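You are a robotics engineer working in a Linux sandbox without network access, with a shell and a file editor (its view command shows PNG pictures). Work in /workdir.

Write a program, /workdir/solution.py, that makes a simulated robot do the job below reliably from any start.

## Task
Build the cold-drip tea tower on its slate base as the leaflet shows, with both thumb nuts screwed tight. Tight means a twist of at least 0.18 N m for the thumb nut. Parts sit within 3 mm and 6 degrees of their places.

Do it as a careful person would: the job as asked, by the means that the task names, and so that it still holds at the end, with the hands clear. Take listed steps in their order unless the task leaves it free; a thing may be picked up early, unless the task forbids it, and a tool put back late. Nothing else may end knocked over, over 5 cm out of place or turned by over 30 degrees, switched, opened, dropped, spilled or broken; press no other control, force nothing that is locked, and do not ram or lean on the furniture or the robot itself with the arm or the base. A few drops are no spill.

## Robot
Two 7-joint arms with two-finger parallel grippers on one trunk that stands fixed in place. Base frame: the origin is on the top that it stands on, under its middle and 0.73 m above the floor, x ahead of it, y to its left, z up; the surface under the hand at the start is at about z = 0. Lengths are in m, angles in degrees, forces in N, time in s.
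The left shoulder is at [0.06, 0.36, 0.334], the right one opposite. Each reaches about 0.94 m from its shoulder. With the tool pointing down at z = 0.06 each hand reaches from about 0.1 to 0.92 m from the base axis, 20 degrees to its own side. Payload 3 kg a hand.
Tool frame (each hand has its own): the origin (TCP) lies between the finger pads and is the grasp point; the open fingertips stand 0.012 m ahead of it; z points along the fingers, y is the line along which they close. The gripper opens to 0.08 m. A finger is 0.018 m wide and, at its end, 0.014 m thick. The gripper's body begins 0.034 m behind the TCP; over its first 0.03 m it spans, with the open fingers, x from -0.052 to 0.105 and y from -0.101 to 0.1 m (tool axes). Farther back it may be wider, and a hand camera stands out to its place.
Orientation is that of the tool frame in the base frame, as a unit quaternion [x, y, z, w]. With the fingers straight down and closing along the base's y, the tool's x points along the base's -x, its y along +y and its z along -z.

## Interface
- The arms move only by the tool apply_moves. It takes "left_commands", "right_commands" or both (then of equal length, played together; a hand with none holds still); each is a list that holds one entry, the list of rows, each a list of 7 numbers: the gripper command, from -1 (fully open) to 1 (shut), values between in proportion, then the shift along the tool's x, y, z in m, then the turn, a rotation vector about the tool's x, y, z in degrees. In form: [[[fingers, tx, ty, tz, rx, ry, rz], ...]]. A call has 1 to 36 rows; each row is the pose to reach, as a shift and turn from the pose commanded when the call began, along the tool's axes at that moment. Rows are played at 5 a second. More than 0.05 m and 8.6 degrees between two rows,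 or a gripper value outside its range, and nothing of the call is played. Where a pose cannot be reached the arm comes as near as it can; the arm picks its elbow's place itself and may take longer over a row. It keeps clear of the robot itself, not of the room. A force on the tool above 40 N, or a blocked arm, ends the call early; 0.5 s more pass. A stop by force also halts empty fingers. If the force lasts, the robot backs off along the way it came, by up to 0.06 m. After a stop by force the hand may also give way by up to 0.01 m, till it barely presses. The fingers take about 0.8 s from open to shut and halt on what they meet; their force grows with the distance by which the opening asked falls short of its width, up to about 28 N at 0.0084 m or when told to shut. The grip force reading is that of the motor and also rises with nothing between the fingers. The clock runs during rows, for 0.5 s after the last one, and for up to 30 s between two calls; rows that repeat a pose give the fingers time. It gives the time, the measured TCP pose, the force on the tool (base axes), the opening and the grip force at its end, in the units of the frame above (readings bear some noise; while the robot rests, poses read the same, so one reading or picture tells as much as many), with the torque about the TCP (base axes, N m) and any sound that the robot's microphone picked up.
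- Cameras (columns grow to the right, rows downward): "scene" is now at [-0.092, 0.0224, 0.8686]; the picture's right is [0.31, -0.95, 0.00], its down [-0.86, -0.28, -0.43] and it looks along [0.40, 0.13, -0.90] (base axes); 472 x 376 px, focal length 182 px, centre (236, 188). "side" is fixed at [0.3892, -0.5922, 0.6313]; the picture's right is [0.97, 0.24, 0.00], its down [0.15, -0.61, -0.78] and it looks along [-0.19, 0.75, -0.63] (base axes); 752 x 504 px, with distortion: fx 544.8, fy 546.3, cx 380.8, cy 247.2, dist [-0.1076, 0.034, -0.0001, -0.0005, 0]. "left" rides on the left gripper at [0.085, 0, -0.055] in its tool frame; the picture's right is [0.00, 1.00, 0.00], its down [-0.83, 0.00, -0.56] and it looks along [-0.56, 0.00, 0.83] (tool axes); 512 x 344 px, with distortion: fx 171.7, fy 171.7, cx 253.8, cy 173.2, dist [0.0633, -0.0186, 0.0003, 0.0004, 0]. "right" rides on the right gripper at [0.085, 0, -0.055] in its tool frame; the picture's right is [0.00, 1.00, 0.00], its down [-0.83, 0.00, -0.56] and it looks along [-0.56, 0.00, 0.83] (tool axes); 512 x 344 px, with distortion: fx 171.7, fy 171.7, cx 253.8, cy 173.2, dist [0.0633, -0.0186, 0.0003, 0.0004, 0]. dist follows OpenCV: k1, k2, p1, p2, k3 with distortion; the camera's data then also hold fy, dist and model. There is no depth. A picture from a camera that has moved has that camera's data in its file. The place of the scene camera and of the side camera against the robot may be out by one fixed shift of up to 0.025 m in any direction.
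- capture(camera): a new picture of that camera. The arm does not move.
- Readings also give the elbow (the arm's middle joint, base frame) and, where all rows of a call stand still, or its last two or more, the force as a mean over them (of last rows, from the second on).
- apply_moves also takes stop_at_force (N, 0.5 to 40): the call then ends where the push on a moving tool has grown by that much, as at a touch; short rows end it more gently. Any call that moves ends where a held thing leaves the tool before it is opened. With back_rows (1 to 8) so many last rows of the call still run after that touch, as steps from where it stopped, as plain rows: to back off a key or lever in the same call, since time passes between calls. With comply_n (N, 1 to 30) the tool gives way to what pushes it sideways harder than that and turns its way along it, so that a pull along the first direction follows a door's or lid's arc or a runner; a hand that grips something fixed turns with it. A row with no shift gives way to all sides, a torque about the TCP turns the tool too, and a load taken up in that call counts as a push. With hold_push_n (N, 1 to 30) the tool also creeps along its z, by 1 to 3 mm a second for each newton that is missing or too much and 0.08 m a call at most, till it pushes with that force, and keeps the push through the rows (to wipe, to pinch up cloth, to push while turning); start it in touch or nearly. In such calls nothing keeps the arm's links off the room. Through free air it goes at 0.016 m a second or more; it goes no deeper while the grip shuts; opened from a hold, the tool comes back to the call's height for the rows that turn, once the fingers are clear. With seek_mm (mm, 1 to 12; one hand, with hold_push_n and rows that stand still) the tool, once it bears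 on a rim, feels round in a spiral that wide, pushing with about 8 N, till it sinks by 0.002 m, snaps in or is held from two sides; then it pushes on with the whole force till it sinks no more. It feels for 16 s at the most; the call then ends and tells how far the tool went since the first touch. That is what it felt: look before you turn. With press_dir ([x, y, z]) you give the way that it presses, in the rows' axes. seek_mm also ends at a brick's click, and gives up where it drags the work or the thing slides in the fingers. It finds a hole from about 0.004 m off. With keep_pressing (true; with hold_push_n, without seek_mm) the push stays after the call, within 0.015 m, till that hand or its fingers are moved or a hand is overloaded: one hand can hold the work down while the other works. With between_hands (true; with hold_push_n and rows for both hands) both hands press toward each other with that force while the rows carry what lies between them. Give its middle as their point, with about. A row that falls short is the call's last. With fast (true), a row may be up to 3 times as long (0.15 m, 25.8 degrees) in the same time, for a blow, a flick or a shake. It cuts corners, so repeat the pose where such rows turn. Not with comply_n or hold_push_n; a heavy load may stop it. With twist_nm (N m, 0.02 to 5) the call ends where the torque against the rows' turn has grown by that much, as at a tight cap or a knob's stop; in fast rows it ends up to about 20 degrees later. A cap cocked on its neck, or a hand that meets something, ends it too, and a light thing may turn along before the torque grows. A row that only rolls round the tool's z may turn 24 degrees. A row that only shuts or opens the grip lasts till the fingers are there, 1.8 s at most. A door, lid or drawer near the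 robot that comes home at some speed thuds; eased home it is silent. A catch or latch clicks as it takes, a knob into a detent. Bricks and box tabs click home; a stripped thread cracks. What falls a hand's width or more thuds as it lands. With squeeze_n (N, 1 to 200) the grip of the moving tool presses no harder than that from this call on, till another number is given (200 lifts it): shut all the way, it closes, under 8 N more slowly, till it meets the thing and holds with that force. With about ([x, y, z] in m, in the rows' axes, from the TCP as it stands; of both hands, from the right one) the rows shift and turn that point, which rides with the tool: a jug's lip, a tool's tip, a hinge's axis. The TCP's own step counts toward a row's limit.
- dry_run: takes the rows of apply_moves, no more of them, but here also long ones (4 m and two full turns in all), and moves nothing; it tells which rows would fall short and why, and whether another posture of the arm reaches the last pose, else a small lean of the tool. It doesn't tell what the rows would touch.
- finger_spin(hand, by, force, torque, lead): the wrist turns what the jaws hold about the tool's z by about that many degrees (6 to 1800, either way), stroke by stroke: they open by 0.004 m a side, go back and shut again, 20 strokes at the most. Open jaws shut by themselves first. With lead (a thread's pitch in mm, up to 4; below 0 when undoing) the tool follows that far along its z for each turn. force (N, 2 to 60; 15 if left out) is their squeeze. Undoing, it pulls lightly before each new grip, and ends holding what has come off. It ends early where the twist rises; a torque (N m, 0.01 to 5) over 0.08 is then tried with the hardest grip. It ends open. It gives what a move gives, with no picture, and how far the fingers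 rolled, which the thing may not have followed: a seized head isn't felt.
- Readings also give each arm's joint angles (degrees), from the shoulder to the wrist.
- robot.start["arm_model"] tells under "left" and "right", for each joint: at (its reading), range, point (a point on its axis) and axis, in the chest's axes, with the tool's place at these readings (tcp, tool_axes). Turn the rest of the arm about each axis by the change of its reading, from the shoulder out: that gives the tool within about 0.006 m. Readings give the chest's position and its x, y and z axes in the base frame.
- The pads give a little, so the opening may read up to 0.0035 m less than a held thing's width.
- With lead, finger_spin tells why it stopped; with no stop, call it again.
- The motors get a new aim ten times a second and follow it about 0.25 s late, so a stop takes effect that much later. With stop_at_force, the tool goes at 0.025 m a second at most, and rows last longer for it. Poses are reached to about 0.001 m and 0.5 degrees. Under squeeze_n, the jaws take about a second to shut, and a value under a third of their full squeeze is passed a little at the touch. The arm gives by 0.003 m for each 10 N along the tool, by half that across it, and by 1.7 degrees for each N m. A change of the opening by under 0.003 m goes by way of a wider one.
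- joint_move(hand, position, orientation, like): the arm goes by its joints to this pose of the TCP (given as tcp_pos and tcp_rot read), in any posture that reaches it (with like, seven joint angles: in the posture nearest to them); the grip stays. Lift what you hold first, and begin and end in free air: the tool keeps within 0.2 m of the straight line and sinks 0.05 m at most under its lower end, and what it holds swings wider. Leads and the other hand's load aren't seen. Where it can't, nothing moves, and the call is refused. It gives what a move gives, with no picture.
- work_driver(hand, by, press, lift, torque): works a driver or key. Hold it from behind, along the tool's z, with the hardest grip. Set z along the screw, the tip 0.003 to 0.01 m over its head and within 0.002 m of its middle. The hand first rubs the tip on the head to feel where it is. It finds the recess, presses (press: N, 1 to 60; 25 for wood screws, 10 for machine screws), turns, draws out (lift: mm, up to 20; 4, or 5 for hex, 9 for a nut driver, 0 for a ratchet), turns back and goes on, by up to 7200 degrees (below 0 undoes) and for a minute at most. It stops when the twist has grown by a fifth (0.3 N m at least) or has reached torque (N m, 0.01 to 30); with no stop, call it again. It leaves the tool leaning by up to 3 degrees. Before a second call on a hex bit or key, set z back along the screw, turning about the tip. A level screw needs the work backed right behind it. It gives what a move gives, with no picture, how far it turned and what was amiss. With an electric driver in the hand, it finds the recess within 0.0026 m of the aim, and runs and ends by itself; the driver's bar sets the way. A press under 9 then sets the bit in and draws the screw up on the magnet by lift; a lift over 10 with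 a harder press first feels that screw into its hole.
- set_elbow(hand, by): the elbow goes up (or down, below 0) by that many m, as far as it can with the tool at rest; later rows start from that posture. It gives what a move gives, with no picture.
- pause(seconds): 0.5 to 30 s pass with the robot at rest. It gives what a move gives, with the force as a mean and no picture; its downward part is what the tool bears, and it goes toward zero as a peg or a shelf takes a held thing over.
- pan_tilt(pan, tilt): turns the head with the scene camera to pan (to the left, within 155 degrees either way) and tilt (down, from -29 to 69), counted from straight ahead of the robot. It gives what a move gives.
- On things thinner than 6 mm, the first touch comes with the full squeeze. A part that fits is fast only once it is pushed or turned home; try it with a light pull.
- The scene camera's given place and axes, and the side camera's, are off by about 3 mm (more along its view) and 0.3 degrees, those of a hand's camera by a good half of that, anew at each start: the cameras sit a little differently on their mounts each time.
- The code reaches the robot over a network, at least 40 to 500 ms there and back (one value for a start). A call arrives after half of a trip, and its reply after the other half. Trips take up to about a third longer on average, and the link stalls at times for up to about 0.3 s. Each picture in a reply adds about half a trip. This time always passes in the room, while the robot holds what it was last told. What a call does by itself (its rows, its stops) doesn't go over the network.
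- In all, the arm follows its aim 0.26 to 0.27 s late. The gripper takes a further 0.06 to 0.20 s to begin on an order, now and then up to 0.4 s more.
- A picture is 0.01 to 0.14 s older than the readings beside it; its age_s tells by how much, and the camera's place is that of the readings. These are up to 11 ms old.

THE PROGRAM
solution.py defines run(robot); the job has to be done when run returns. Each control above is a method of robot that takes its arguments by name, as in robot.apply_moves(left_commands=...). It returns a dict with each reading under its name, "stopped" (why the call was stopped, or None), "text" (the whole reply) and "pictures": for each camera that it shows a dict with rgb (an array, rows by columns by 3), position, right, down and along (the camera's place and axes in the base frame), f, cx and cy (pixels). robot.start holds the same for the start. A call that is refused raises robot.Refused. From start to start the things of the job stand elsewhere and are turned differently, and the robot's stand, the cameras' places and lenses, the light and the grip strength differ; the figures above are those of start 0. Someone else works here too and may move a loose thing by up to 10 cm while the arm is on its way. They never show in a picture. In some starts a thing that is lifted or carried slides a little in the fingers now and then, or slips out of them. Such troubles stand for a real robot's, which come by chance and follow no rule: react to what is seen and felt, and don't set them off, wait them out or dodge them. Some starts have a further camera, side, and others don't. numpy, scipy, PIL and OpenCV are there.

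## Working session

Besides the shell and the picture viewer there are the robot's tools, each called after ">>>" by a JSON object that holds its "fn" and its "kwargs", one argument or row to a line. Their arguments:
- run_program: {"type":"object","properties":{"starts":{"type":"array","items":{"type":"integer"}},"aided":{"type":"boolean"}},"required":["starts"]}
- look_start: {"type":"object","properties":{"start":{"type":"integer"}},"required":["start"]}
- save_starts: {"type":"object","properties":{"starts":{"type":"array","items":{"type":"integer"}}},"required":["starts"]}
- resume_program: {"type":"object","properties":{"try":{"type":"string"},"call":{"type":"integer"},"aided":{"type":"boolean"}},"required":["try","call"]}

Start 0 reads:
t: 0.0
left_tcp_pos: [0.5698, 0.3493, 0.2546]
left_tcp_rot: [0.0, 1.0, 0.0, 0.0]
left_force: [0.5, -0.3, 0.2]
left_ft_torque: [0.01, 0.01, 0.0]
left_grip_width: 0.0799
left_gripper_force: 0.0
left_joint angles: [1.1, -0.8, 0.2, 131.8, 0.0, 49.0, 1.2]
left_elbow: [0.1387, 0.3608, 0.65]
right_tcp_pos: [0.5283, -0.1414, 0.337]
right_tcp_rot: [0.0, 1.0, 0.0, 0.0]
right_force: [-0.5, 0.5, 0.1]
right_ft_torque: [-0.02, 0.02, 0.01]
right_grip_width: 0.0798
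right_gripper_force: 0.0
right_joint angles: [19.2, -5.4, 5.7, 124.2, 0.6, 61.2, 24.6]
right_elbow: [0.104, -0.3345, 0.656]
chest position: [0.0001, -0.0, 0.3339]
chest axes: [[1.0, 0.0, 0.0], [0.0, 1.0, 0.0], [0.0, 0.0, 1.0]]
head pan, tilt: [18.2, 64.8]
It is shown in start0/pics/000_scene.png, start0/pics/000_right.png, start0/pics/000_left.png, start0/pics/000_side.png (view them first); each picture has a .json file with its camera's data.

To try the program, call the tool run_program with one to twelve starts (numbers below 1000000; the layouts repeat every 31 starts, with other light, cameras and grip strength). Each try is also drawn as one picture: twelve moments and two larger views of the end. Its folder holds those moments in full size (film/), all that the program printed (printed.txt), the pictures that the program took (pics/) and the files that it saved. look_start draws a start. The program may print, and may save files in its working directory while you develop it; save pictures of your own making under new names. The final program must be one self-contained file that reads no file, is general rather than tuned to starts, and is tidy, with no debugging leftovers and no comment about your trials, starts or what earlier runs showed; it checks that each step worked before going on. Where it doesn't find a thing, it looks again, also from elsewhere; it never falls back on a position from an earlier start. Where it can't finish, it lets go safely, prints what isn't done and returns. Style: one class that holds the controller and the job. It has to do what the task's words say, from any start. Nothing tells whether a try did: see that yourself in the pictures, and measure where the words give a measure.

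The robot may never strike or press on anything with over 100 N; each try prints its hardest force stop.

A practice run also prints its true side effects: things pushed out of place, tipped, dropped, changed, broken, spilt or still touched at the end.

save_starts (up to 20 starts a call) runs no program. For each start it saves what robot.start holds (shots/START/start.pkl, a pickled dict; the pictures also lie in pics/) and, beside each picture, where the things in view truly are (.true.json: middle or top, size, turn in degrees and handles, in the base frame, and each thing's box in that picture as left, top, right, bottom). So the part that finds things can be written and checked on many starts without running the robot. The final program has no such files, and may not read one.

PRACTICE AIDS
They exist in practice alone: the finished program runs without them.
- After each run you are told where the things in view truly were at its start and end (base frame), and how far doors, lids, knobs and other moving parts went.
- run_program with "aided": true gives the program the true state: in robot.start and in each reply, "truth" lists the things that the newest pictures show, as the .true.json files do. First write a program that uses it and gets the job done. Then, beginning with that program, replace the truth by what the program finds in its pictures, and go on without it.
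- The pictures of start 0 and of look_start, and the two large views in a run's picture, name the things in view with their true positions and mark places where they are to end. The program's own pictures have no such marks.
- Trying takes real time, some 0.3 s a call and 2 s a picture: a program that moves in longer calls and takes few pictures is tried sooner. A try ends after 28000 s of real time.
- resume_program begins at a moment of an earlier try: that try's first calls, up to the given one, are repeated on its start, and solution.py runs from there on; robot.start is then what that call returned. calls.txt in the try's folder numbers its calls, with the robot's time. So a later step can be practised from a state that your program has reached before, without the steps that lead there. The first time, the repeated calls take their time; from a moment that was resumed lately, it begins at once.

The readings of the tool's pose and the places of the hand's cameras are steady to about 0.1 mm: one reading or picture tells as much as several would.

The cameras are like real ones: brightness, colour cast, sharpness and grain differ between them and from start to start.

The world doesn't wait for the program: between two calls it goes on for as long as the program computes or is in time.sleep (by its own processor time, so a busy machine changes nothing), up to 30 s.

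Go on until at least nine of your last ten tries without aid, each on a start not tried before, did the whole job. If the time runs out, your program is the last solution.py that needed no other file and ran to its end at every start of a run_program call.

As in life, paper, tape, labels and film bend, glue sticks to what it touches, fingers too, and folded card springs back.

```bash
cd /workdir; ls -laR . | head -60; cat start0/pics/*.json | head -100; nproc; free -g; python3 -c "import cv2, scipy, numpy, sys; print(cv2.__version__, scipy.__version__, numpy.__version__, sys.version)"; pip list 2>/dev/null
```

```text
.:
total 16
drwxr-xr-x  4 agent agent 4096 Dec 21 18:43 .
drwxr-xr-x 22 root  root  4096 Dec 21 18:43 ..
drwxr-xr-x  2 agent agent 4096 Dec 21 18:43 pics
drwxr-xr-x  3 agent agent 4096 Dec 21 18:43 start0

./pics:
total 8
drwxr-xr-x 2 agent agent 4096 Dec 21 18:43 .
drwxr-xr-x 4 agent agent 4096 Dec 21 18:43 ..

./start0:
total 12
drwxr-xr-x 3 agent agent 4096 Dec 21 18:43 .
drwxr-xr-x 4 agent agent 4096 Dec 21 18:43 ..
drwxr-xr-x 2 agent agent 4096 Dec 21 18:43 pics

./start0/pics:
total 1140
drwxr-xr-x 2 agent agent   4096 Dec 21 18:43 .
drwxr-xr-x 3 agent agent   4096 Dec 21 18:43 ..
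-rw-r--r-- 1 agent agent    270 Jan  1  1970 000_left.json
-rw-r--r-- 1 agent agent 212425 Jan  1  1970 000_left.png
-rw-r--r-- 1 agent agent    273 Jan  1  1970 000_right.json
-rw-r--r-- 1 agent agent 216592 Jan  1  1970 000_right.png
-rw-r--r-- 1 agent agent    197 Jan  1  1970 000_scene.json
-rw-r--r-- 1 agent agent 246021 Jan  1  1970 000_scene.png
-rw-r--r-- 1 agent agent    273 Jan  1  1970 000_side.json
-rw-r--r-- 1 agent agent 462503 Jan  1  1970 000_side.png
{"position": [0.4855, 0.3495, 0.3097], "right": [0.0, 1.0, 0.0005], "down": [0.8264, -0.0003, 0.5632], "along": [0.5632, 0.0003, -0.8264], "f": 171.7, "cx": 253.8, "cy": 173.2, "fy": 171.7, "dist": [0.0633, -0.0186, 0.0003, 0.0004, 0], "model": "radial", "age_s": 0.032}{"position": [0.4435, -0.1419, 0.3926], "right": [-0.0003, 1.0, 0.0006], "down": [0.8264, -0.0001, 0.563], "along": [0.563, 0.0005, -0.8264], "f": 171.7, "cx": 253.8, "cy": 173.2, "fy": 171.7, "dist": [0.0633, -0.0186, 0.0003, 0.0004, 0], "model": "radial", "age_s": 0.032}{"position": [-0.092, 0.0224, 0.8686], "right": [0.3131, -0.9497, 0.0], "down": [-0.8593, -0.2833, -0.426], "along": [0.4046, 0.1334, -0.9047], "f": 182.1, "cx": 236.0, "cy": 188.0, "age_s": 0.034}{"position": [0.3892, -0.5922, 0.6313], "right": [0.9698, 0.2439, 0.0], "down": [0.1534, -0.61, -0.7774], "along": [-0.1896, 0.754, -0.629], "f": 544.8, "cx": 380.8, "cy": 247.2, "fy": 546.3, "dist": [-0.1076, 0.034, -0.0001, -0.0005, 0], "model": "radial", "age_s": 0.036}2
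               total        used        free      shared  buff/cache   available
Mem:               3           0           3           0           0           3
Swap:              0           0           0
4.12.0 1.16.1 2.3.5 3.13.15 (main, Aug  5 2026, 12:25:43) [GCC 15.3.0]
```

View /workdir/start0/pics/000_scene.png

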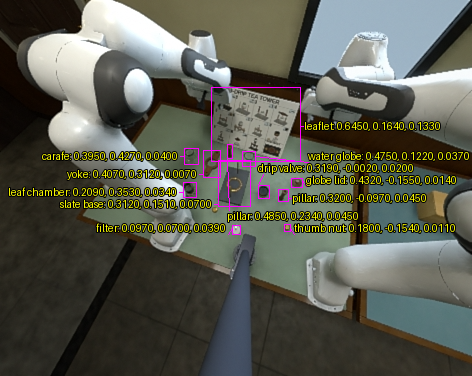

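View /workdir/start0/pics/000_side.png

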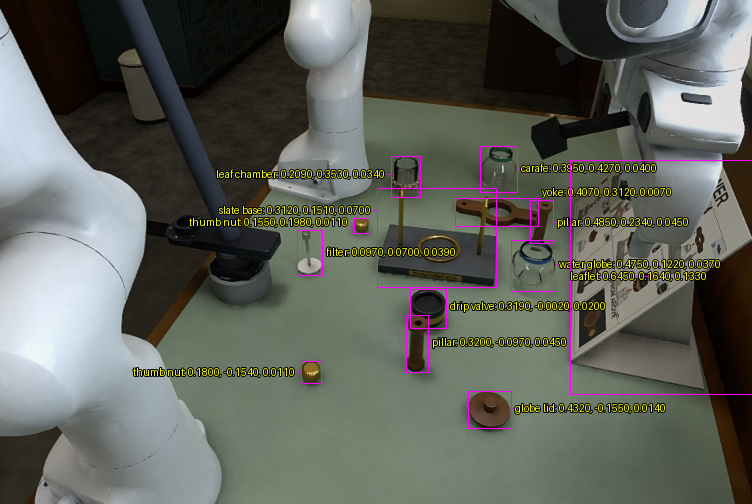

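View /workdir/start0/pics/000_left.png

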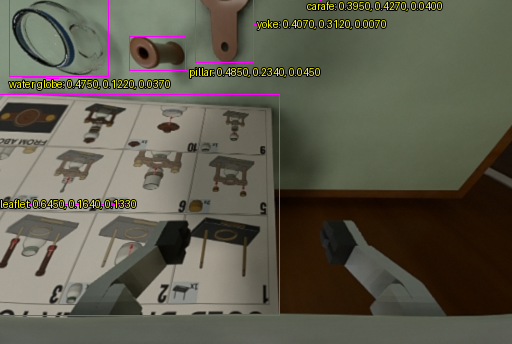

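View /workdir/start0/pics/000_right.png

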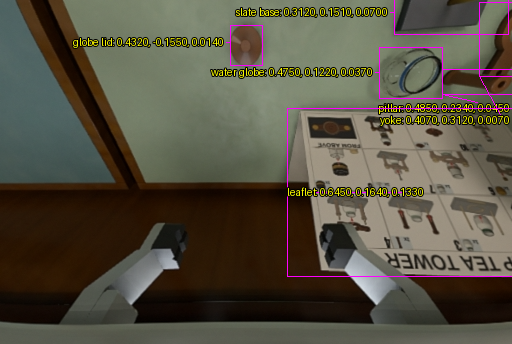

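>>> {"fn": "save_starts", "kwargs": {
  "starts": [0,1,2,3,4,5,6,7,8,9,10,11,12,13,14,15,16,17,18,19]
}}

```text
shots/0: start.pkl, pics/000_scene.true.json, pics/000_right.true.json, pics/000_left.true.json, pics/000_side.true.json
shots/1: start.pkl, pics/000_scene.true.json, pics/000_right.true.json, pics/000_left.true.json, pics/000_side.true.json
shots/2: start.pkl, pics/000_scene.true.json, pics/000_right.true.json, pics/000_left.true.json, pics/000_side.true.json
shots/3: start.pkl, pics/000_scene.true.json, pics/000_right.true.json, pics/000_left.true.json, pics/000_side.true.json
shots/4: start.pkl, pics/000_scene.true.json, pics/000_right.true.json, pics/000_left.true.json, pics/000_side.true.json
shots/5: start.pkl, pics/000_scene.true.json, pics/000_right.true.json, pics/000_left.true.json, pics/000_side.true.json
shots/6: start.pkl, pics/000_scene.true.json, pics/000_right.true.json, pics/000_left.true.json, pics/000_side.true.json
shots/7: start.pkl, pics/000_scene.true.json, pics/000_right.true.json, pics/000_left.true.json, pics/000_side.true.json
shots/8: start.pkl, pics/000_scene.true.json, pics/000_right.true.json, pics/000_left.true.json, pics/000_side.true.json
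shots/9: start.pkl, pics/000_scene.true.json, pics/000_right.true.json, pics/000_left.true.json, pics/000_side.true.json
shots/10: start.pkl, pics/000_scene.true.json, pics/000_right.true.json, pics/000_left.true.json, pics/000_side.true.json
shots/11: start.pkl, pics/000_scene.true.json, pics/000_right.true.json, pics/000_left.true.json, pics/000_side.true.json
shots/12: start.pkl, pics/000_scene.true.json, pics/000_right.true.json, pics/000_left.true.json, pics/000_side.true.json
shots/13: start.pkl, pics/000_scene.true.json, pics/000_right.true.json, pics/000_left.true.json, pics/000_side.true.json
shots/14: start.pkl, pics/000_scene.true.json, pics/000_right.true.json, pics/000_left.true.json, pics/000_side.true.json
shots/15: start.pkl, pics/000_scene.true.json, pics/000_right.true.json, pics/000_left.true.json, pics/000_side.true.json
shots/16: start.pkl, pics/000_scene.true.json, pics/000_right.true.json, pics/000_left.true.json, pics/000_side.true.json
shots/17: start.pkl, pics/000_scene.true.json, pics/000_right.true.json, pics/000_left.true.json, pics/000_side.true.json
shots/18: start.pkl, pics/000_scene.true.json, pics/000_right.true.json, pics/000_left.true.json, pics/000_side.true.json
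shots/19: start.pkl, pics/000_scene.true.json, pics/000_right.true.json, pics/000_left.true.json, pics/000_side.true.json
```

>>> {"fn": "look_start", "kwargs": {
  "start": 1
}}

```text
t: 0.0
left_tcp_pos: [0.5752, 0.2194, 0.2641]
left_tcp_rot: [0.0, 1.0, 0.0, 0.0]
left_force: [0.4, -0.7, 0.3]
left_ft_torque: [-0.01, -0.02, -0.01]
left_grip_width: 0.0801
left_gripper_force: 0.2
left_joint angles: [10.6, 2.2, 4.7, 126.4, -0.2, 51.3, 15.4]
left_elbow: [0.1516, 0.3377, 0.647]
right_tcp_pos: [0.6089, -0.314, 0.2574]
right_tcp_rot: [0.0, 1.0, 0.0, 0.0]
right_force: [0.2, 0.5, -0.2]
right_ft_torque: [0.04, -0.02, 0.0]
right_grip_width: 0.0798
right_gripper_force: 0.0
right_joint angles: [4.6, 5.4, 0.2, 123.4, 0.0, 51.2, 4.8]
right_elbow: [0.1724, -0.3522, 0.6398]
chest position: [-0.0001, -0.0002, 0.334]
chest axes: [[1.0, 0.0, 0.0], [0.0, 1.0, 0.0], [0.0, 0.0, 1.0]]
head pan, tilt: [16.4, 68.0]
pictures: runs/002_start1/pics/000_scene.png, runs/002_start1/pics/000_right.png, runs/002_start1/pics/000_left.png, runs/002_start1/pics/000_side.png
```

>>> {"fn": "save_starts", "kwargs": {
  "starts": [20,21,22,23,24,25,26,27,28,29,30]
}}

```text
shots/20: start.pkl, pics/000_scene.true.json, pics/000_right.true.json, pics/000_left.true.json, pics/000_side.true.json
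shots/21: start.pkl, pics/000_scene.true.json, pics/000_right.true.json, pics/000_left.true.json, pics/000_side.true.json
shots/22: start.pkl, pics/000_scene.true.json, pics/000_right.true.json, pics/000_left.true.json, pics/000_side.true.json
shots/23: start.pkl, pics/000_scene.true.json, pics/000_right.true.json, pics/000_left.true.json, pics/000_side.true.json
shots/24: start.pkl, pics/000_scene.true.json, pics/000_right.true.json, pics/000_left.true.json, pics/000_side.true.json
shots/25: start.pkl, pics/000_scene.true.json, pics/000_right.true.json, pics/000_left.true.json, pics/000_side.true.json
shots/26: start.pkl, pics/000_scene.true.json, pics/000_right.true.json, pics/000_left.true.json, pics/000_side.true.json
shots/27: start.pkl, pics/000_scene.true.json, pics/000_right.true.json, pics/000_left.true.json, pics/000_side.true.json
shots/28: start.pkl, pics/000_scene.true.json, pics/000_right.true.json, pics/000_left.true.json, pics/000_side.true.json
shots/29: start.pkl, pics/000_scene.true.json, pics/000_right.true.json, pics/000_left.true.json, pics/000_side.true.json
shots/30: start.pkl, pics/000_scene.true.json, pics/000_right.true.json, pics/000_left.true.json, pics/000_side.true.json
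```

```bash
cd /workdir; cat shots/0/pics/000_scene.true.json; echo; python3 -c "
import pickle
s=pickle.load(open('shots/0/start.pkl','rb'))
for k,v in s.items():
    if k=='pictures':
        for c,p in v.items(): print(c,{a:(b if a!='rgb' else b.shape) for a,b in p.items()})
    else: print(k,repr(v))
"
```

```text
{"time_s": 0.0, "things": [{"name": "slate base", "centre": [0.312, 0.151, 0.07], "size": [0.2, 0.12, 0.139], "yaw": 3.0, "tilt": 0, "foot_top_z": [0.0, 0.139], "box": [218, 160, 250, 206]}, {"name": "carafe", "centre": [0.395, 0.427, 0.04], "size": [0.072, 0.072, 0.08], "yaw": 48.0, "tilt": 0, "foot_top_z": [0.0, 0.08], "box": [184, 148, 198, 164]}, {"name": "pillar", "centre": [0.485, 0.234, 0.045], "size": [0.027, 0.027, 0.09], "yaw": -172.0, "tilt": 0, "foot_top_z": [0.0, 0.09], "box": [227, 144, 232, 158]}, {"name": "pillar", "centre": [0.32, -0.097, 0.045], "size": [0.027, 0.027, 0.09], "yaw": 85.0, "tilt": 0, "foot_top_z": [0.0, 0.09], "box": [278, 189, 288, 201]}, {"name": "yoke", "centre": [0.407, 0.312, 0.007], "size": [0.174, 0.078, 0.014], "yaw": -3.0, "tilt": 0, "foot_top_z": [0.0, 0.014], "box": [203, 150, 220, 177]}, {"name": "leaf chamber", "centre": [0.209, 0.353, 0.034], "size": [0.059, 0.059, 0.068], "yaw": 102.0, "tilt": 0, "foot_top_z": [0.0, 0.068], "box": [183, 182, 196, 197]}, {"name": "filter", "centre": [0.097, 0.07, 0.039], "size": [0.042, 0.042, 0.078], "yaw": 20.0, "tilt": 0, "foot_top_z": [0.0, 0.078], "box": [232, 225, 240, 234]}, {"name": "drip valve", "centre": [0.319, -0.002, 0.02], "size": [0.054, 0.054, 0.04], "yaw": 145.0, "tilt": 0, "foot_top_z": [0.0, 0.04], "box": [258, 185, 269, 198]}, {"name": "water globe", "centre": [0.475, 0.122, 0.037], "size": [0.072, 0.072, 0.074], "yaw": -102.0, "tilt": 0, "foot_top_z": [0.0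, 0.074], "box": [242, 151, 255, 166]}, {"name": "globe lid", "centre": [0.432, -0.155, 0.014], "size": [0.056, 0.056, 0.027], "yaw": 94.0, "tilt": 0, "foot_top_z": [0.0, 0.027], "box": [291, 178, 302, 187]}, {"name": "thumb nut", "centre": [0.155, 0.198, 0.011], "size": [0.027, 0.027, 0.021], "yaw": 64.0, "tilt": 0, "foot_top_z": [0.0, 0.021]}, {"name": "thumb nut", "centre": [0.18, -0.154, 0.011], "size": [0.027, 0.027, 0.021], "yaw": -154.0, "tilt": 0, "foot_top_z": [0.0, 0.021], "box": [284, 224, 290, 231]}, {"name": "leaflet", "centre": [0.645, 0.164, 0.133], "size": [0.42, 0.193, 0.265], "yaw": -92.0, "tilt": 0, "foot_top_z": [0.0, 0.265], "box": [211, 87, 300, 161]}]}
stopped None
text 't: 0.0\nleft_tcp_pos: [0.5698, 0.3493, 0.2546]\nleft_tcp_rot: [0.0, 1.0, 0.0, 0.0]\nleft_force: [0.5, -0.3, 0.2]\nleft_ft_torque: [0.01, 0.01, 0.0]\nleft_grip_width: 0.0799\nleft_gripper_force: 0.0\nleft_joint angles: [1.1, -0.8, 0.2, 131.8, 0.0, 49.0, 1.2]\nleft_elbow: [0.1387, 0.3608, 0.65]\nright_tcp_pos: [0.5283, -0.1414, 0.337]\nright_tcp_rot: [0.0, 1.0, 0.0, 0.0]\nright_force: [-0.5, 0.5, 0.1]\nright_ft_torque: [-0.02, 0.02, 0.01]\nright_grip_width: 0.0798\nright_gripper_force: 0.0\nright_joint angles: [19.2, -5.4, 5.7, 124.2, 0.6, 61.2, 24.6]\nright_elbow: [0.104, -0.3345, 0.656]\nchest position: [0.0001, -0.0, 0.3339]\nchest axes: [[1.0, 0.0, 0.0], [0.0, 1.0, 0.0], [0.0, 0.0, 1.0]]\nhead pan, tilt: [18.2, 64.8]'
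t 0.0
left_tcp_pos [0.5698, 0.3493, 0.2546]
left_tcp_rot [0.0, 1.0, 0.0, 0.0]
left_force [0.5, -0.3, 0.2]
left_ft_torque [0.01, 0.01, 0.0]
left_grip_width 0.0799
left_gripper_force 0.0
left_joint angles [1.1, -0.8, 0.2, 131.8, 0.0, 49.0, 1.2]
left_elbow [0.1387, 0.3608, 0.65]
right_tcp_pos [0.5283, -0.1414, 0.337]
right_tcp_rot [0.0, 1.0, 0.0, 0.0]
right_force [-0.5, 0.5, 0.1]
right_ft_torque [-0.02, 0.02, 0.01]
right_grip_width 0.0798
right_gripper_force 0.0
right_joint angles [19.2, -5.4, 5.7, 124.2, 0.6, 61.2, 24.6]
right_elbow [0.104, -0.3345, 0.656]
chest position [0.0001, -0.0, 0.3339]
chest axes [[1.0, 0.0, 0.0], [0.0, 1.0, 0.0], [0.0, 0.0, 1.0]]
head pan, tilt [18.2, 64.8]
scene {'position': array([-0.092 ,  0.0224,  0.8686]), 'right': array([ 0.3131, -0.9497,  0.    ]), 'down': array([-0.8593, -0.2833, -0.426 ]), 'along': array([ 0.4046,  0.1334, -0.9047]), 'f': 182.1, 'cx': 236.0, 'cy': 188.0, 'age_s': 0.034, 'rgb': (376, 472, 3)}
right {'position': array([ 0.4435, -0.1419,  0.3926]), 'right': array([-3.e-04,  1.e+00,  6.e-04]), 'down': array([ 8.264e-01, -1.000e-04,  5.630e-01]), 'along': array([ 5.630e-01,  5.000e-04, -8.264e-01]), 'f': 171.7, 'cx': 253.8, 'cy': 173.2, 'fy': 171.7, 'dist': array([ 0.0633, -0.0186,  0.0003,  0.0004,  0.    ]), 'model': 'radial', 'age_s': 0.032, 'rgb': (344, 512, 3)}
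left {'position': array([0.4855, 0.3495, 0.3097]), 'right': array([0.e+00, 1.e+00, 5.e-04]), 'down': array([ 8.264e-01, -3.000e-04,  5.632e-01]), 'along': array([ 5.632e-01,  3.000e-04, -8.264e-01]), 'f': 171.7, 'cx': 253.8, 'cy': 173.2, 'fy': 171.7, 'dist': array([ 0.0633, -0.0186,  0.0003,  0.0004,  0.    ]), 'model': 'radial', 'age_s': 0.032, 'rgb': (344, 512, 3)}
side {'position': array([ 0.3892, -0.5922,  0.6313]), 'right': array([0.9698, 0.2439, 0.    ]), 'down': array([ 0.1534, -0.61  , -0.7774]), 'along': array([-0.1896,  0.754 , -0.629 ]), 'f': 544.8, 'cx': 380.8, 'cy': 247.2, 'fy': 546.3, 'dist': array([-1.076e-01,  3.400e-02, -1.000e-04, -5.000e-04,  0.000e+00]), 'model': 'radial', 'age_s': 0.036, 'rgb': (504, 752, 3)}
arm_model {'left': {'at': [1.07, -0.8, 0.16, 131.8, 0.0, 49.0, 1.22], 'range': [[-164.0, 164.0], [-99.0, 99.0], [-164.0, 164.0], [6.0, 174.0], [-164.0, 164.0], [-33.0, 179.0], [-209.0, 119.0]], 'point': [[0.06, 0.36, 0.0], [0.06, 0.36, 0.0], [0.0556, 0.3601, 0.316], [0.138, 0.3583, 0.3172], [0.4819, 0.351, 0.1275], [0.4819, 0.351, 0.1275], [0.5699, 0.3491, 0.0205]], 'axis': [[0.0, 0.0, -1.0], [0.0186, 0.9998, 0.0], [0.014, -0.0003, -0.9999], [0.0214, 0.9998, 0.0], [-0.7546, 0.0161, 0.656], [0.0213, 0.9998, 0.0], [0.0, 0.0, 1.0]], 'slides': [False, False, False, False, False, False, False], 'tcp': [0.5699, 0.3491, -0.0795], 'tool_axes': [[-1.0, 0.0001, 0.0], [0.0001, 1.0, 0.0], [0.0, 0.0, -1.0]]}, 'right': {'at': [19.21, -5.44, 5.66, 124.18, 0.62, 61.23, 24.55], 'range': [[-164.0, 164.0], [-99.0, 99.0], [-164.0, 164.0], [6.0, 174.0], [-164.0, 164.0], [-33.0, 179.0], [-209.0, 119.0]], 'point': [[0.06, -0.36, 0.0], [0.06, -0.36, 0.0], [0.0317, -0.3699, 0.3146], [0.1062, -0.3353, 0.3224], [0.4481, -0.1781, 0.2099], [0.4481, -0.1781, 0.2099], [0.5282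, -0.1415, 0.1029]], 'axis': [[0.0, 0.0, 1.0], [-0.3291, 0.9443, 0.0], [-0.0895, -0.0312, 0.9955], [-0.4202, 0.9074, -0.0094], [0.7973, 0.3642, -0.4813], [-0.4155, 0.9096, 0.0001], [0.0, 0.0001, -1.0]], 'slides': [False, False, False, False, False, False, False], 'tcp': [0.5282, -0.1415, 0.0029], 'tool_axes': [[-1.0, 0.0, 0.0], [0.0, 1.0, 0.0001], [0.0, 0.0001, -1.0]]}}
```

```bash
cd /workdir; python3 -c "
import pickle,json,glob,os
import numpy as np
for s in range(31):
    st=pickle.load(open(f'shots/{s}/start.pkl','rb'))
    th={}
    allt=[]
    for f in glob.glob(f'shots/{s}/pics/*.true.json'):
        for t in json.load(open(f))['things']:
            key=(t['name'],tuple(t['centre']))
            th[key]=t
    print(s, list(st['pictures']), 'L',st['left_tcp_pos'],'R',st['right_tcp_pos'],st['head pan, tilt'], st['chest position'], st['pictures']['left']['f'],st['pictures']['scene']['f'], st['pictures']['left']['rgb'].shape)
    print('    '+'; '.join(f\"{t['name'].split()[-1]} {t['centre'][0]:.2f},{t['centre'][1]:.2f}\"+(f\" y{t['yaw']:.0f}\" if t['name'] in('slate base','yoke','leaflet') else '')+(f\" TILT{t['tilt']}\" if t['tilt'] else '') for t in th.values()))
"
python3 -c "
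import json,glob,collections
d=collections.defaultdict(set)
for f in glob.glob('/workdir/shots/*/pics/*.true.json'):
    for t in json.load(open(f))['things']:
        d[t['name']].add((tuple(t['size']),tuple(t['foot_top_z']),tuple(sorted(k for k in t if k!='box'))))
for k,v in d.items(): print(k,v)
"
```

```text
0 ['scene', 'right', 'left', 'side'] L [0.5698, 0.3493, 0.2546] R [0.5283, -0.1414, 0.337] [18.2, 64.8] [0.0001, -0.0, 0.3339] 171.7 182.1 (344, 512, 3)
    base 0.31,0.15 y3; carafe 0.40,0.43; pillar 0.48,0.23; pillar 0.32,-0.10; yoke 0.41,0.31 y-3; chamber 0.21,0.35; filter 0.10,0.07; valve 0.32,-0.00; globe 0.47,0.12; lid 0.43,-0.15; nut 0.15,0.20; nut 0.18,-0.15; leaflet 0.65,0.16 y-92
1 ['scene', 'right', 'left', 'side'] L [0.5752, 0.2194, 0.2641] R [0.6089, -0.314, 0.2574] [16.4, 68.0] [-0.0001, -0.0002, 0.334] 171.7 228.1 (344, 512, 3)
    base 0.30,0.11 y90; carafe 0.12,0.07; pillar 0.33,-0.05; pillar 0.24,-0.24; yoke 0.23,0.45 y-100; chamber 0.41,0.03; filter 0.10,0.21; valve 0.23,-0.16; globe 0.35,-0.16; lid 0.50,-0.18; nut 0.19,0.12; nut 0.12,-0.18; leaflet 0.59,0.11 y-91
2 ['scene', 'right', 'left', 'side'] L [0.6574, 0.1604, 0.3132] R [0.534, -0.2695, 0.3462] [11.4, 63.5] [0.0002, -0.0, 0.3338] 171.7 198.6 (344, 512, 3)
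    base 0.41,0.03 y-95; carafe 0.20,0.43; pillar 0.29,0.38; pillar 0.26,0.16; yoke 0.47,0.27 y-87; chamber 0.37,0.35; filter 0.24,-0.19; valve 0.58,-0.24; globe 0.27,-0.04; lid 0.25,-0.29; nut 0.11,0.20; nut 0.28,0.10; leaflet 0.63,0.12 y-90
3 ['scene', 'right', 'left', 'side'] L [0.4782, 0.3037, 0.3528] R [0.6239, -0.1559, 0.2484] [9.7, 61.9] [-0.0001, -0.0001, 0.3341] 171.7 194.8 (344, 512, 3)
    base 0.23,0.10 y93; carafe 0.25,0.49; pillar 0.42,0.18; pillar 0.13,0.02; yoke 0.42,0.43 y75; chamber 0.36,0.08; filter 0.28,-0.05; valve 0.42,-0.33; globe 0.43,-0.12; lid 0.45,0.09; nut 0.36,0.24; nut 0.27,-0.18; leaflet 0.61,0.06 y-89
4 ['scene', 'right', 'left', 'side'] L [0.5574, -0.0523, 0.3419] R [0.4293, -0.4224, 0.3146] [7.3, 64.8] [-0.0001, 0.0002, 0.3341] 171.7 215.2 (344, 512, 3)
    base 0.23,-0.04 y-162; carafe 0.28,0.20; pillar 0.15,0.20; pillar 0.21,-0.17; yoke 0.47,0.21 y-87; chamber 0.32,0.35; filter 0.43,-0.17; valve 0.37,-0.26; globe 0.41,-0.06; lid 0.28,-0.28; nut 0.43,0.06; nut 0.55,-0.28; leaflet 0.64,-0.02 y-90
5 ['scene', 'right', 'left', 'side'] L [0.5319, 0.288, 0.3321] R [0.6238, -0.1916, 0.2795] [28.6, 57.9] [-0.0, 0.0001, 0.334] 171.7 180.8 (344, 512, 3)
    base 0.33,0.18 y-90; carafe 0.18,0.58; pillar 0.27,0.42; pillar 0.32,0.01; yoke 0.48,0.17 y-88; chamber 0.46,0.34; filter 0.31,-0.11; valve 0.14,0.00; globe 0.21,0.10; lid 0.39,-0.09; nut 0.33,0.43; nut 0.47,-0.03; leaflet 0.64,0.14 y-90
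6 ['scene', 'right', 'left', 'side'] L [0.6272, -0.0072, 0.3294] R [0.4292, -0.4449, 0.2509] [4.1, 62.3] [-0.0, -0.0, 0.334] 171.7 208.9 (344, 512, 3)
    base 0.34,-0.03 y-84; carafe 0.20,0.11; pillar 0.44,0.11; pillar 0.14,-0.17; yoke 0.36,0.27 y-56; chamber 0.22,0.29; filter 0.34,-0.20; valve 0.47,-0.07; globe 0.41,-0.33; lid 0.05,-0.20; nut 0.21,-0.07; nut 0.11,-0.01; leaflet 0.64,-0.01 y-87
7 ['scene', 'right', 'left', 'side'] L [0.4845, -0.0258, 0.3207] R [0.6945, -0.36, 0.2407] [9.5, 65.2] [0.0, 0.0, 0.3341] 171.7 188.1 (344, 512, 3)
    base 0.33,-0.02 y-90; carafe 0.17,-0.06; pillar 0.11,0.17; pillar 0.32,-0.37; yoke 0.40,0.16 y-16; chamber 0.19,0.38; filter 0.22,-0.15; valve 0.47,-0.21; globe 0.45,0.01; lid 0.10,-0.23; nut 0.24,0.14; nut 0.24,-0.22; leaflet 0.63,-0.06 y-87
8 ['scene', 'right', 'left', 'side'] L [0.5893, 0.2047, 0.2907] R [0.4953, -0.1888, 0.3026] [5.1, 65.1] [-0.0001, -0.0, 0.334] 171.7 201.3 (344, 512, 3)
    base 0.29,0.03 y-178; carafe 0.33,0.17; pillar 0.47,0.09; pillar 0.12,0.02; yoke 0.45,0.31 y-96; chamber 0.12,0.15; filter 0.21,0.24; valve 0.31,-0.15; globe 0.49,-0.20; lid 0.30,-0.31; nut 0.22,0.32; nut 0.45,0.05; leaflet 0.65,0.08 y-89
9 ['scene', 'right', 'left', 'side'] L [0.5448, 0.0095, 0.325] R [0.3487, -0.4428, 0.3127] [4.0, 65.0] [-0.0, -0.0001, 0.3339] 171.7 226.1 (344, 512, 3)
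    base 0.25,0.01 y-110; carafe 0.26,0.28; pillar 0.38,0.12; pillar 0.16,-0.22; yoke 0.48,0.17 y-90; chamber 0.14,0.19; filter 0.46,-0.11; valve 0.36,-0.20; globe 0.46,0.01; lid 0.31,-0.35; nut 0.24,0.16; nut 0.24,-0.14; leaflet 0.64,-0.02 y-92
10 ['scene', 'right', 'left', 'side'] L [0.6001, -0.0005, 0.3339] R [0.3886, -0.4224, 0.2749] [4.0, 68.9] [-0.0, 0.0, 0.3339] 171.7 197.5 (344, 512, 3)
    base 0.21,0.08 y108; carafe 0.21,0.34; pillar 0.27,-0.07; pillar 0.23,-0.14; yoke 0.43,0.20 y-90; chamber -0.01,0.20; filter 0.21,-0.24; valve 0.42,0.05; globe 0.36,-0.23; lid 0.09,-0.17; nut 0.31,0.26; nut 0.44,-0.09; leaflet 0.59,-0.06 y-88
11 ['scene', 'right', 'left', 'side'] L [0.4795, -0.0738, 0.2545] R [0.4402, -0.4824, 0.3528] [-1.3, 66.9] [0.0001, 0.0002, 0.3341] 171.7 210.8 (344, 512, 3)
    base 0.33,-0.07 y-90; carafe 0.20,-0.17; pillar 0.32,0.27; pillar 0.45,-0.20; yoke 0.47,0.24 y-93; chamber 0.11,0.13; filter 0.30,-0.31; valve 0.07,-0.18; globe 0.48,-0.06; lid 0.40,-0.40; nut 0.44,0.04; nut 0.35,-0.22; leaflet 0.64,-0.09 y-90
12 ['scene', 'right', 'left', 'side'] L [0.4847, -0.0224, 0.3337] R [0.4323, -0.4989, 0.297] [13.7, 65.6] [0.0, 0.0002, 0.3339] 171.7 187.9 (344, 512, 3)
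    base 0.38,-0.01 y-178; carafe 0.12,0.16; pillar 0.32,-0.17; pillar 0.12,-0.23; yoke 0.49,0.22 y-92; chamber 0.37,0.29; filter 0.45,-0.33; valve 0.23,-0.23; globe 0.41,-0.15; lid 0.34,-0.30; nut 0.37,0.19; nut 0.49,-0.14; leaflet 0.65,0.01 y-90
13 ['scene', 'right', 'left', 'side'] L [0.4681, 0.482, 0.3017] R [0.4851, 0.011, 0.3194] [30.2, 68.8] [0.0, -0.0001, 0.3341] 171.7 216.5 (344, 512, 3)
    base 0.29,0.20 y-84; carafe 0.36,0.38; pillar 0.10,0.17; pillar 0.49,0.14; yoke 0.48,0.39 y-93; chamber 0.19,0.56; filter 0.46,0.21; valve 0.33,0.01; globe 0.46,-0.13; lid 0.24,-0.14; nut 0.23,0.46; nut 0.19,-0.05; leaflet 0.64,0.19 y-91
14 ['scene', 'right', 'left', 'side'] L [0.65, 0.1849, 0.3263] R [0.5068, -0.3299, 0.3378] [17.9, 65.7] [0.0, 0.0001, 0.3341] 171.7 215.6 (344, 512, 3)
    base 0.25,0.10 y160; carafe 0.18,0.47; pillar 0.28,0.24; pillar 0.14,-0.10; yoke 0.45,0.26 y-82; chamber 0.34,0.32; filter 0.26,-0.18; valve 0.59,-0.16; globe 0.41,-0.07; lid 0.43,-0.17; nut 0.34,0.23; nut 0.36,-0.27; leaflet 0.64,0.11 y-91
15 ['scene', 'right', 'left', 'side'] L [0.5299, 0.3442, 0.2926] R [0.536, -0.2029, 0.3495] [21.5, 60.1] [-0.0001, 0.0, 0.334] 171.7 180.7 (344, 512, 3)
    base 0.32,0.15 y93; carafe 0.40,0.33; pillar 0.43,0.17; pillar 0.37,-0.22; yoke 0.34,0.58 y-30; chamber 0.13,0.53; filter 0.22,0.30; valve 0.45,-0.07; globe 0.27,-0.18; lid 0.51,-0.17; nut 0.26,0.40; nut 0.16,0.11; leaflet 0.61,0.27 y-85
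16 ['scene', 'right', 'left', 'side'] L [0.5975, 0.167, 0.3455] R [0.4733, -0.2652, 0.2968] [20.4, 63.3] [0.0001, -0.0, 0.334] 171.7 207.3 (344, 512, 3)
    base 0.35,0.12 y-89; carafe 0.26,0.33; pillar 0.50,0.14; pillar 0.14,0.06; yoke 0.41,0.47 y135; chamber 0.20,0.13; filter 0.22,-0.16; valve 0.12,-0.12; globe 0.48,0.03; lid 0.39,-0.18; nut 0.50,0.25; nut 0.18,-0.00; leaflet 0.64,0.06 y-92
17 ['scene', 'right', 'left', 'side'] L [0.5848, 0.32, 0.3026] R [0.5954, -0.1894, 0.2717] [17.8, 65.1] [-0.0, -0.0001, 0.3339] 171.7 229.2 (344, 512, 3)
    base 0.24,0.09 y20; carafe 0.43,0.02; pillar 0.07,0.14; pillar 0.37,0.24; yoke 0.41,0.37 y-141; chamber 0.20,0.46; filter 0.48,-0.16; valve 0.15,-0.11; globe 0.35,-0.15; lid 0.26,-0.25; nut 0.25,0.26; nut 0.22,-0.05; leaflet 0.64,0.08 y-91
18 ['scene', 'right', 'left', 'side'] L [0.5637, 0.238, 0.2863] R [0.5981, -0.1849, 0.3201] [18.9, 58.8] [-0.0001, -0.0, 0.3342] 171.7 202.2 (344, 512, 3)
    base 0.41,0.15 y-170; carafe 0.37,0.33; pillar 0.27,0.29; pillar 0.58,-0.10; yoke 0.47,0.50 y-102; chamber 0.13,0.53; filter 0.25,-0.12; valve 0.24,0.02; globe 0.34,-0.09; lid 0.49,-0.06; nut 0.31,0.47; nut 0.24,0.10; leaflet 0.65,0.17 y-91
19 ['scene', 'right', 'left', 'side'] L [0.5399, 0.1513, 0.3509] R [0.425, -0.3018, 0.3403] [10.7, 64.6] [-0.0, -0.0, 0.334] 171.7 236.3 (344, 512, 3)
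    base 0.33,0.07 y-177; carafe 0.31,0.21; pillar 0.18,0.26; pillar 0.11,0.05; yoke 0.47,0.38 y67; chamber 0.27,0.48; filter 0.30,-0.30; valve 0.16,-0.19; globe 0.46,-0.23; lid 0.24,-0.08; nut 0.08,0.13; nut 0.18,0.02; leaflet 0.60,0.06 y-89
20 ['scene', 'right', 'left', 'side'] L [0.5877, 0.3549, 0.3369] R [0.5217, -0.0666, 0.2467] [15.9, 65.2] [-0.0001, -0.0001, 0.334] 171.7 192.1 (344, 512, 3)
    base 0.33,0.18 y-90; carafe 0.13,0.13; pillar 0.14,0.46; pillar 0.24,0.03; yoke 0.43,0.44 y-117; chamber 0.17,0.25; filter 0.19,-0.09; valve 0.44,0.21; globe 0.33,-0.08; lid 0.46,0.05; nut 0.22,0.17; nut 0.46,-0.06; leaflet 0.63,0.22 y-86
21 ['scene', 'right', 'left', 'side'] L [0.5938, 0.0291, 0.3201] R [0.4001, -0.479, 0.3187] [2.0, 64.6] [-0.0002, -0.0, 0.334] 171.7 207.3 (344, 512, 3)
    base 0.24,-0.04 y-4; carafe 0.35,0.32; pillar 0.33,0.19; pillar 0.50,-0.35; yoke 0.46,0.17 y-99; chamber 0.18,0.11; filter 0.42,-0.29; valve 0.17,-0.28; globe 0.17,-0.18; lid 0.47,-0.02; nut 0.26,0.33; nut 0.42,-0.16; leaflet 0.63,0.00 y-89
22 ['scene', 'right', 'left', 'side'] L [0.6239, 0.0191, 0.336] R [0.4742, -0.318, 0.281] [11.9, 65.9] [-0.0, -0.0, 0.334] 171.7 230.2 (344, 512, 3)
    base 0.21,0.12 y-139; carafe 0.22,0.48; pillar 0.32,0.33; pillar 0.42,-0.16; yoke 0.43,0.28 y-77; chamber 0.20,0.34; filter 0.19,-0.21; valve 0.45,0.04; globe 0.34,-0.15; lid 0.36,-0.28; nut 0.14,0.49; nut 0.52,-0.11; leaflet 0.62,0.15 y-89
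23 ['scene', 'right', 'left', 'side'] L [0.5269, -0.078, 0.3439] R [0.6944, -0.36, 0.2407] [3.5, 65.6] [0.0001, 0.0001, 0.3339] 171.7 181.9 (344, 512, 3)
    base 0.28,-0.10 y125; carafe 0.11,0.23; pillar 0.18,0.12; pillar 0.45,-0.22; yoke 0.45,0.18 y-107; chamber 0.37,0.34; filter 0.23,-0.33; valve 0.48,-0.10; globe 0.32,-0.31; lid 0.43,-0.36; nut 0.26,0.29; nut 0.52,-0.29; leaflet 0.63,-0.03 y-90
24 ['scene', 'right', 'left', 'side'] L [0.529, 0.3828, 0.3248] R [0.5212, -0.0879, 0.3142] [10.4, 65.2] [0.0001, 0.0001, 0.334] 171.7 184.9 (344, 512, 3)
    base 0.26,0.08 y-9; carafe 0.25,0.21; pillar 0.49,0.22; pillar 0.41,0.14; yoke 0.38,0.38 y149; chamber 0.06,0.20; filter 0.45,-0.17; valve 0.26,-0.17; globe 0.40,-0.05; lid 0.48,0.15; nut 0.18,0.39; nut 0.30,-0.04; leaflet 0.65,0.06 y-89
25 ['scene', 'right', 'left', 'side'] L [0.5394, 0.2162, 0.3237] R [0.6162, -0.2673, 0.2579] [8.8, 63.5] [-0.0, -0.0, 0.334] 171.7 191.8 (344, 512, 3)
    base 0.24,0.02 y-85; carafe 0.28,0.27; pillar 0.47,0.06; pillar 0.12,0.13; yoke 0.43,0.29 y-86; chamber 0.36,0.46; filter 0.39,-0.02; valve 0.35,-0.20; globe 0.38,-0.32; lid 0.44,-0.18; nut 0.28,0.47; nut 0.39,0.07; leaflet 0.64,0.08 y-89
26 ['scene', 'right', 'left', 'side'] L [0.5231, 0.2475, 0.2665] R [0.5633, -0.1859, 0.2907] [5.6, 65.4] [-0.0, 0.0002, 0.334] 171.7 221.8 (344, 512, 3)
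    base 0.30,0.09 y-94; carafe 0.47,0.15; pillar 0.18,0.39; pillar 0.43,-0.18; yoke 0.46,0.36 y-88; chamber 0.35,0.36; filter 0.18,0.18; valve 0.31,-0.28; globe 0.14,0.02; lid 0.32,-0.08; nut 0.20,0.33; nut 0.10,-0.22; leaflet 0.65,0.08 y-90
27 ['scene', 'right', 'left', 'side'] L [0.5104, 0.447, 0.2674] R [0.557, -0.0251, 0.2634] [20.0, 62.2] [0.0001, 0.0, 0.3338] 171.7 185.5 (344, 512, 3)
    base 0.26,0.24 y172; carafe 0.21,0.50; pillar 0.21,0.40; pillar 0.47,0.20; yoke 0.42,0.44 y-86; chamber 0.27,0.59; filter 0.32,0.04; valve 0.47,-0.05; globe 0.46,0.03; lid 0.36,-0.19; nut 0.34,0.43; nut 0.23,0.04; leaflet 0.64,0.19 y-93
28 ['scene', 'right', 'left', 'side'] L [0.426, 0.525, 0.3528] R [0.5568, 0.0573, 0.2925] [29.5, 62.7] [-0.0001, -0.0, 0.3341] 171.7 225.8 (344, 512, 3)
    base 0.32,0.17 y-89; pillar 0.19,0.20; pillar 0.37,0.35; yoke 0.47,0.43 y-84; chamber 0.36,0.53; filter 0.13,0.11; valve 0.46,0.10; globe 0.22,-0.00; lid 0.41,-0.04; nut 0.44,0.21; nut 0.33,-0.05; leaflet 0.65,0.17 y-89
29 ['scene', 'right', 'left', 'side'] L [0.5183, 0.2116, 0.2661] R [0.4817, -0.2386, 0.3142] [5.1, 67.9] [-0.0001, 0.0002, 0.334] 171.7 190.6 (344, 512, 3)
    base 0.30,0.07 y-91; carafe 0.22,0.31; pillar 0.41,0.10; pillar 0.44,-0.23; yoke 0.47,0.26 y-103; chamber 0.34,0.25; filter 0.16,0.03; valve 0.05,-0.10; globe 0.16,-0.09; lid 0.38,-0.09; nut 0.41,0.44; nut 0.47,-0.13; leaflet 0.65,0.09 y-90
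30 ['scene', 'right', 'left', 'side'] L [0.5896, 0.2558, 0.2654] R [0.554, -0.1429, 0.3413] [12.5, 65.4] [-0.0, -0.0, 0.3339] 171.7 222.4 (344, 512, 3)
    base 0.24,0.08 y6; carafe 0.28,0.34; pillar 0.26,0.18; pillar 0.19,-0.07; yoke 0.44,0.33 y-75; chamber 0.23,0.47; filter 0.48,0.14; valve 0.36,-0.26; globe 0.46,-0.17; lid 0.46,-0.06; nut 0.06,0.23; nut 0.34,-0.07; leaflet 0.63,0.11 y-90
slate base {((0.2, 0.12, 0.139), (0.0, 0.139), ('centre', 'foot_top_z', 'name', 'size', 'tilt', 'yaw'))}
carafe {((0.072, 0.072, 0.08), (0.0, 0.08), ('centre', 'foot_top_z', 'name', 'size', 'tilt', 'yaw'))}
pillar {((0.027, 0.027, 0.09), (0.0, 0.09), ('centre', 'foot_top_z', 'name', 'size', 'tilt', 'yaw'))}
yoke {((0.174, 0.078, 0.014), (0.0, 0.014), ('centre', 'foot_top_z', 'name', 'size', 'tilt', 'yaw'))}
leaf chamber {((0.059, 0.059, 0.068), (0.0, 0.068), ('centre', 'foot_top_z', 'name', 'size', 'tilt', 'yaw'))}
filter {((0.042, 0.042, 0.078), (0.0, 0.078), ('centre', 'foot_top_z', 'name', 'size', 'tilt', 'yaw'))}
drip valve {((0.054, 0.054, 0.04), (0.0, 0.04), ('centre', 'foot_top_z', 'name', 'size', 'tilt', 'yaw'))}
water globe {((0.072, 0.072, 0.074), (0.0, 0.074), ('centre', 'foot_top_z', 'name', 'size', 'tilt', 'yaw'))}
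globe lid {((0.056, 0.056, 0.027), (0.0, 0.027), ('centre', 'foot_top_z', 'name', 'size', 'tilt', 'yaw'))}
thumb nut {((0.027, 0.027, 0.021), (0.0, 0.021), ('centre', 'foot_top_z', 'name', 'size', 'tilt', 'yaw'))}
leaflet {((0.42, 0.193, 0.265), (0.0, 0.265), ('centre', 'foot_top_z', 'name', 'size', 'tilt', 'yaw'))}
```

```bash
cd /workdir; mkdir -p tmp; python3 -c "
import pickle,cv2,numpy as np
for s in (0,1,2):
    st=pickle.load(open(f'shots/{s}/start.pkl','rb'))
    im=st['pictures']['side']['rgb'][:,:,::-1]
    cv2.imwrite(f'tmp/side{s}.png',cv2.resize(im[100:480,240:700] if s==0 else im,None,fx=3 if s==0 else 2,fy=3 if s==0 else 2,interpolation=cv2.INTER_CUBIC))
st=pickle.load(open(f'shots/1/start.pkl','rb'))
cv2.imwrite('tmp/l1.png',cv2.resize(st['pictures']['left']['rgb'][::-1,::-1,::-1],None,fx=3,fy=3,interpolation=cv2.INTER_CUBIC))
"
```

```text
(no output)
```

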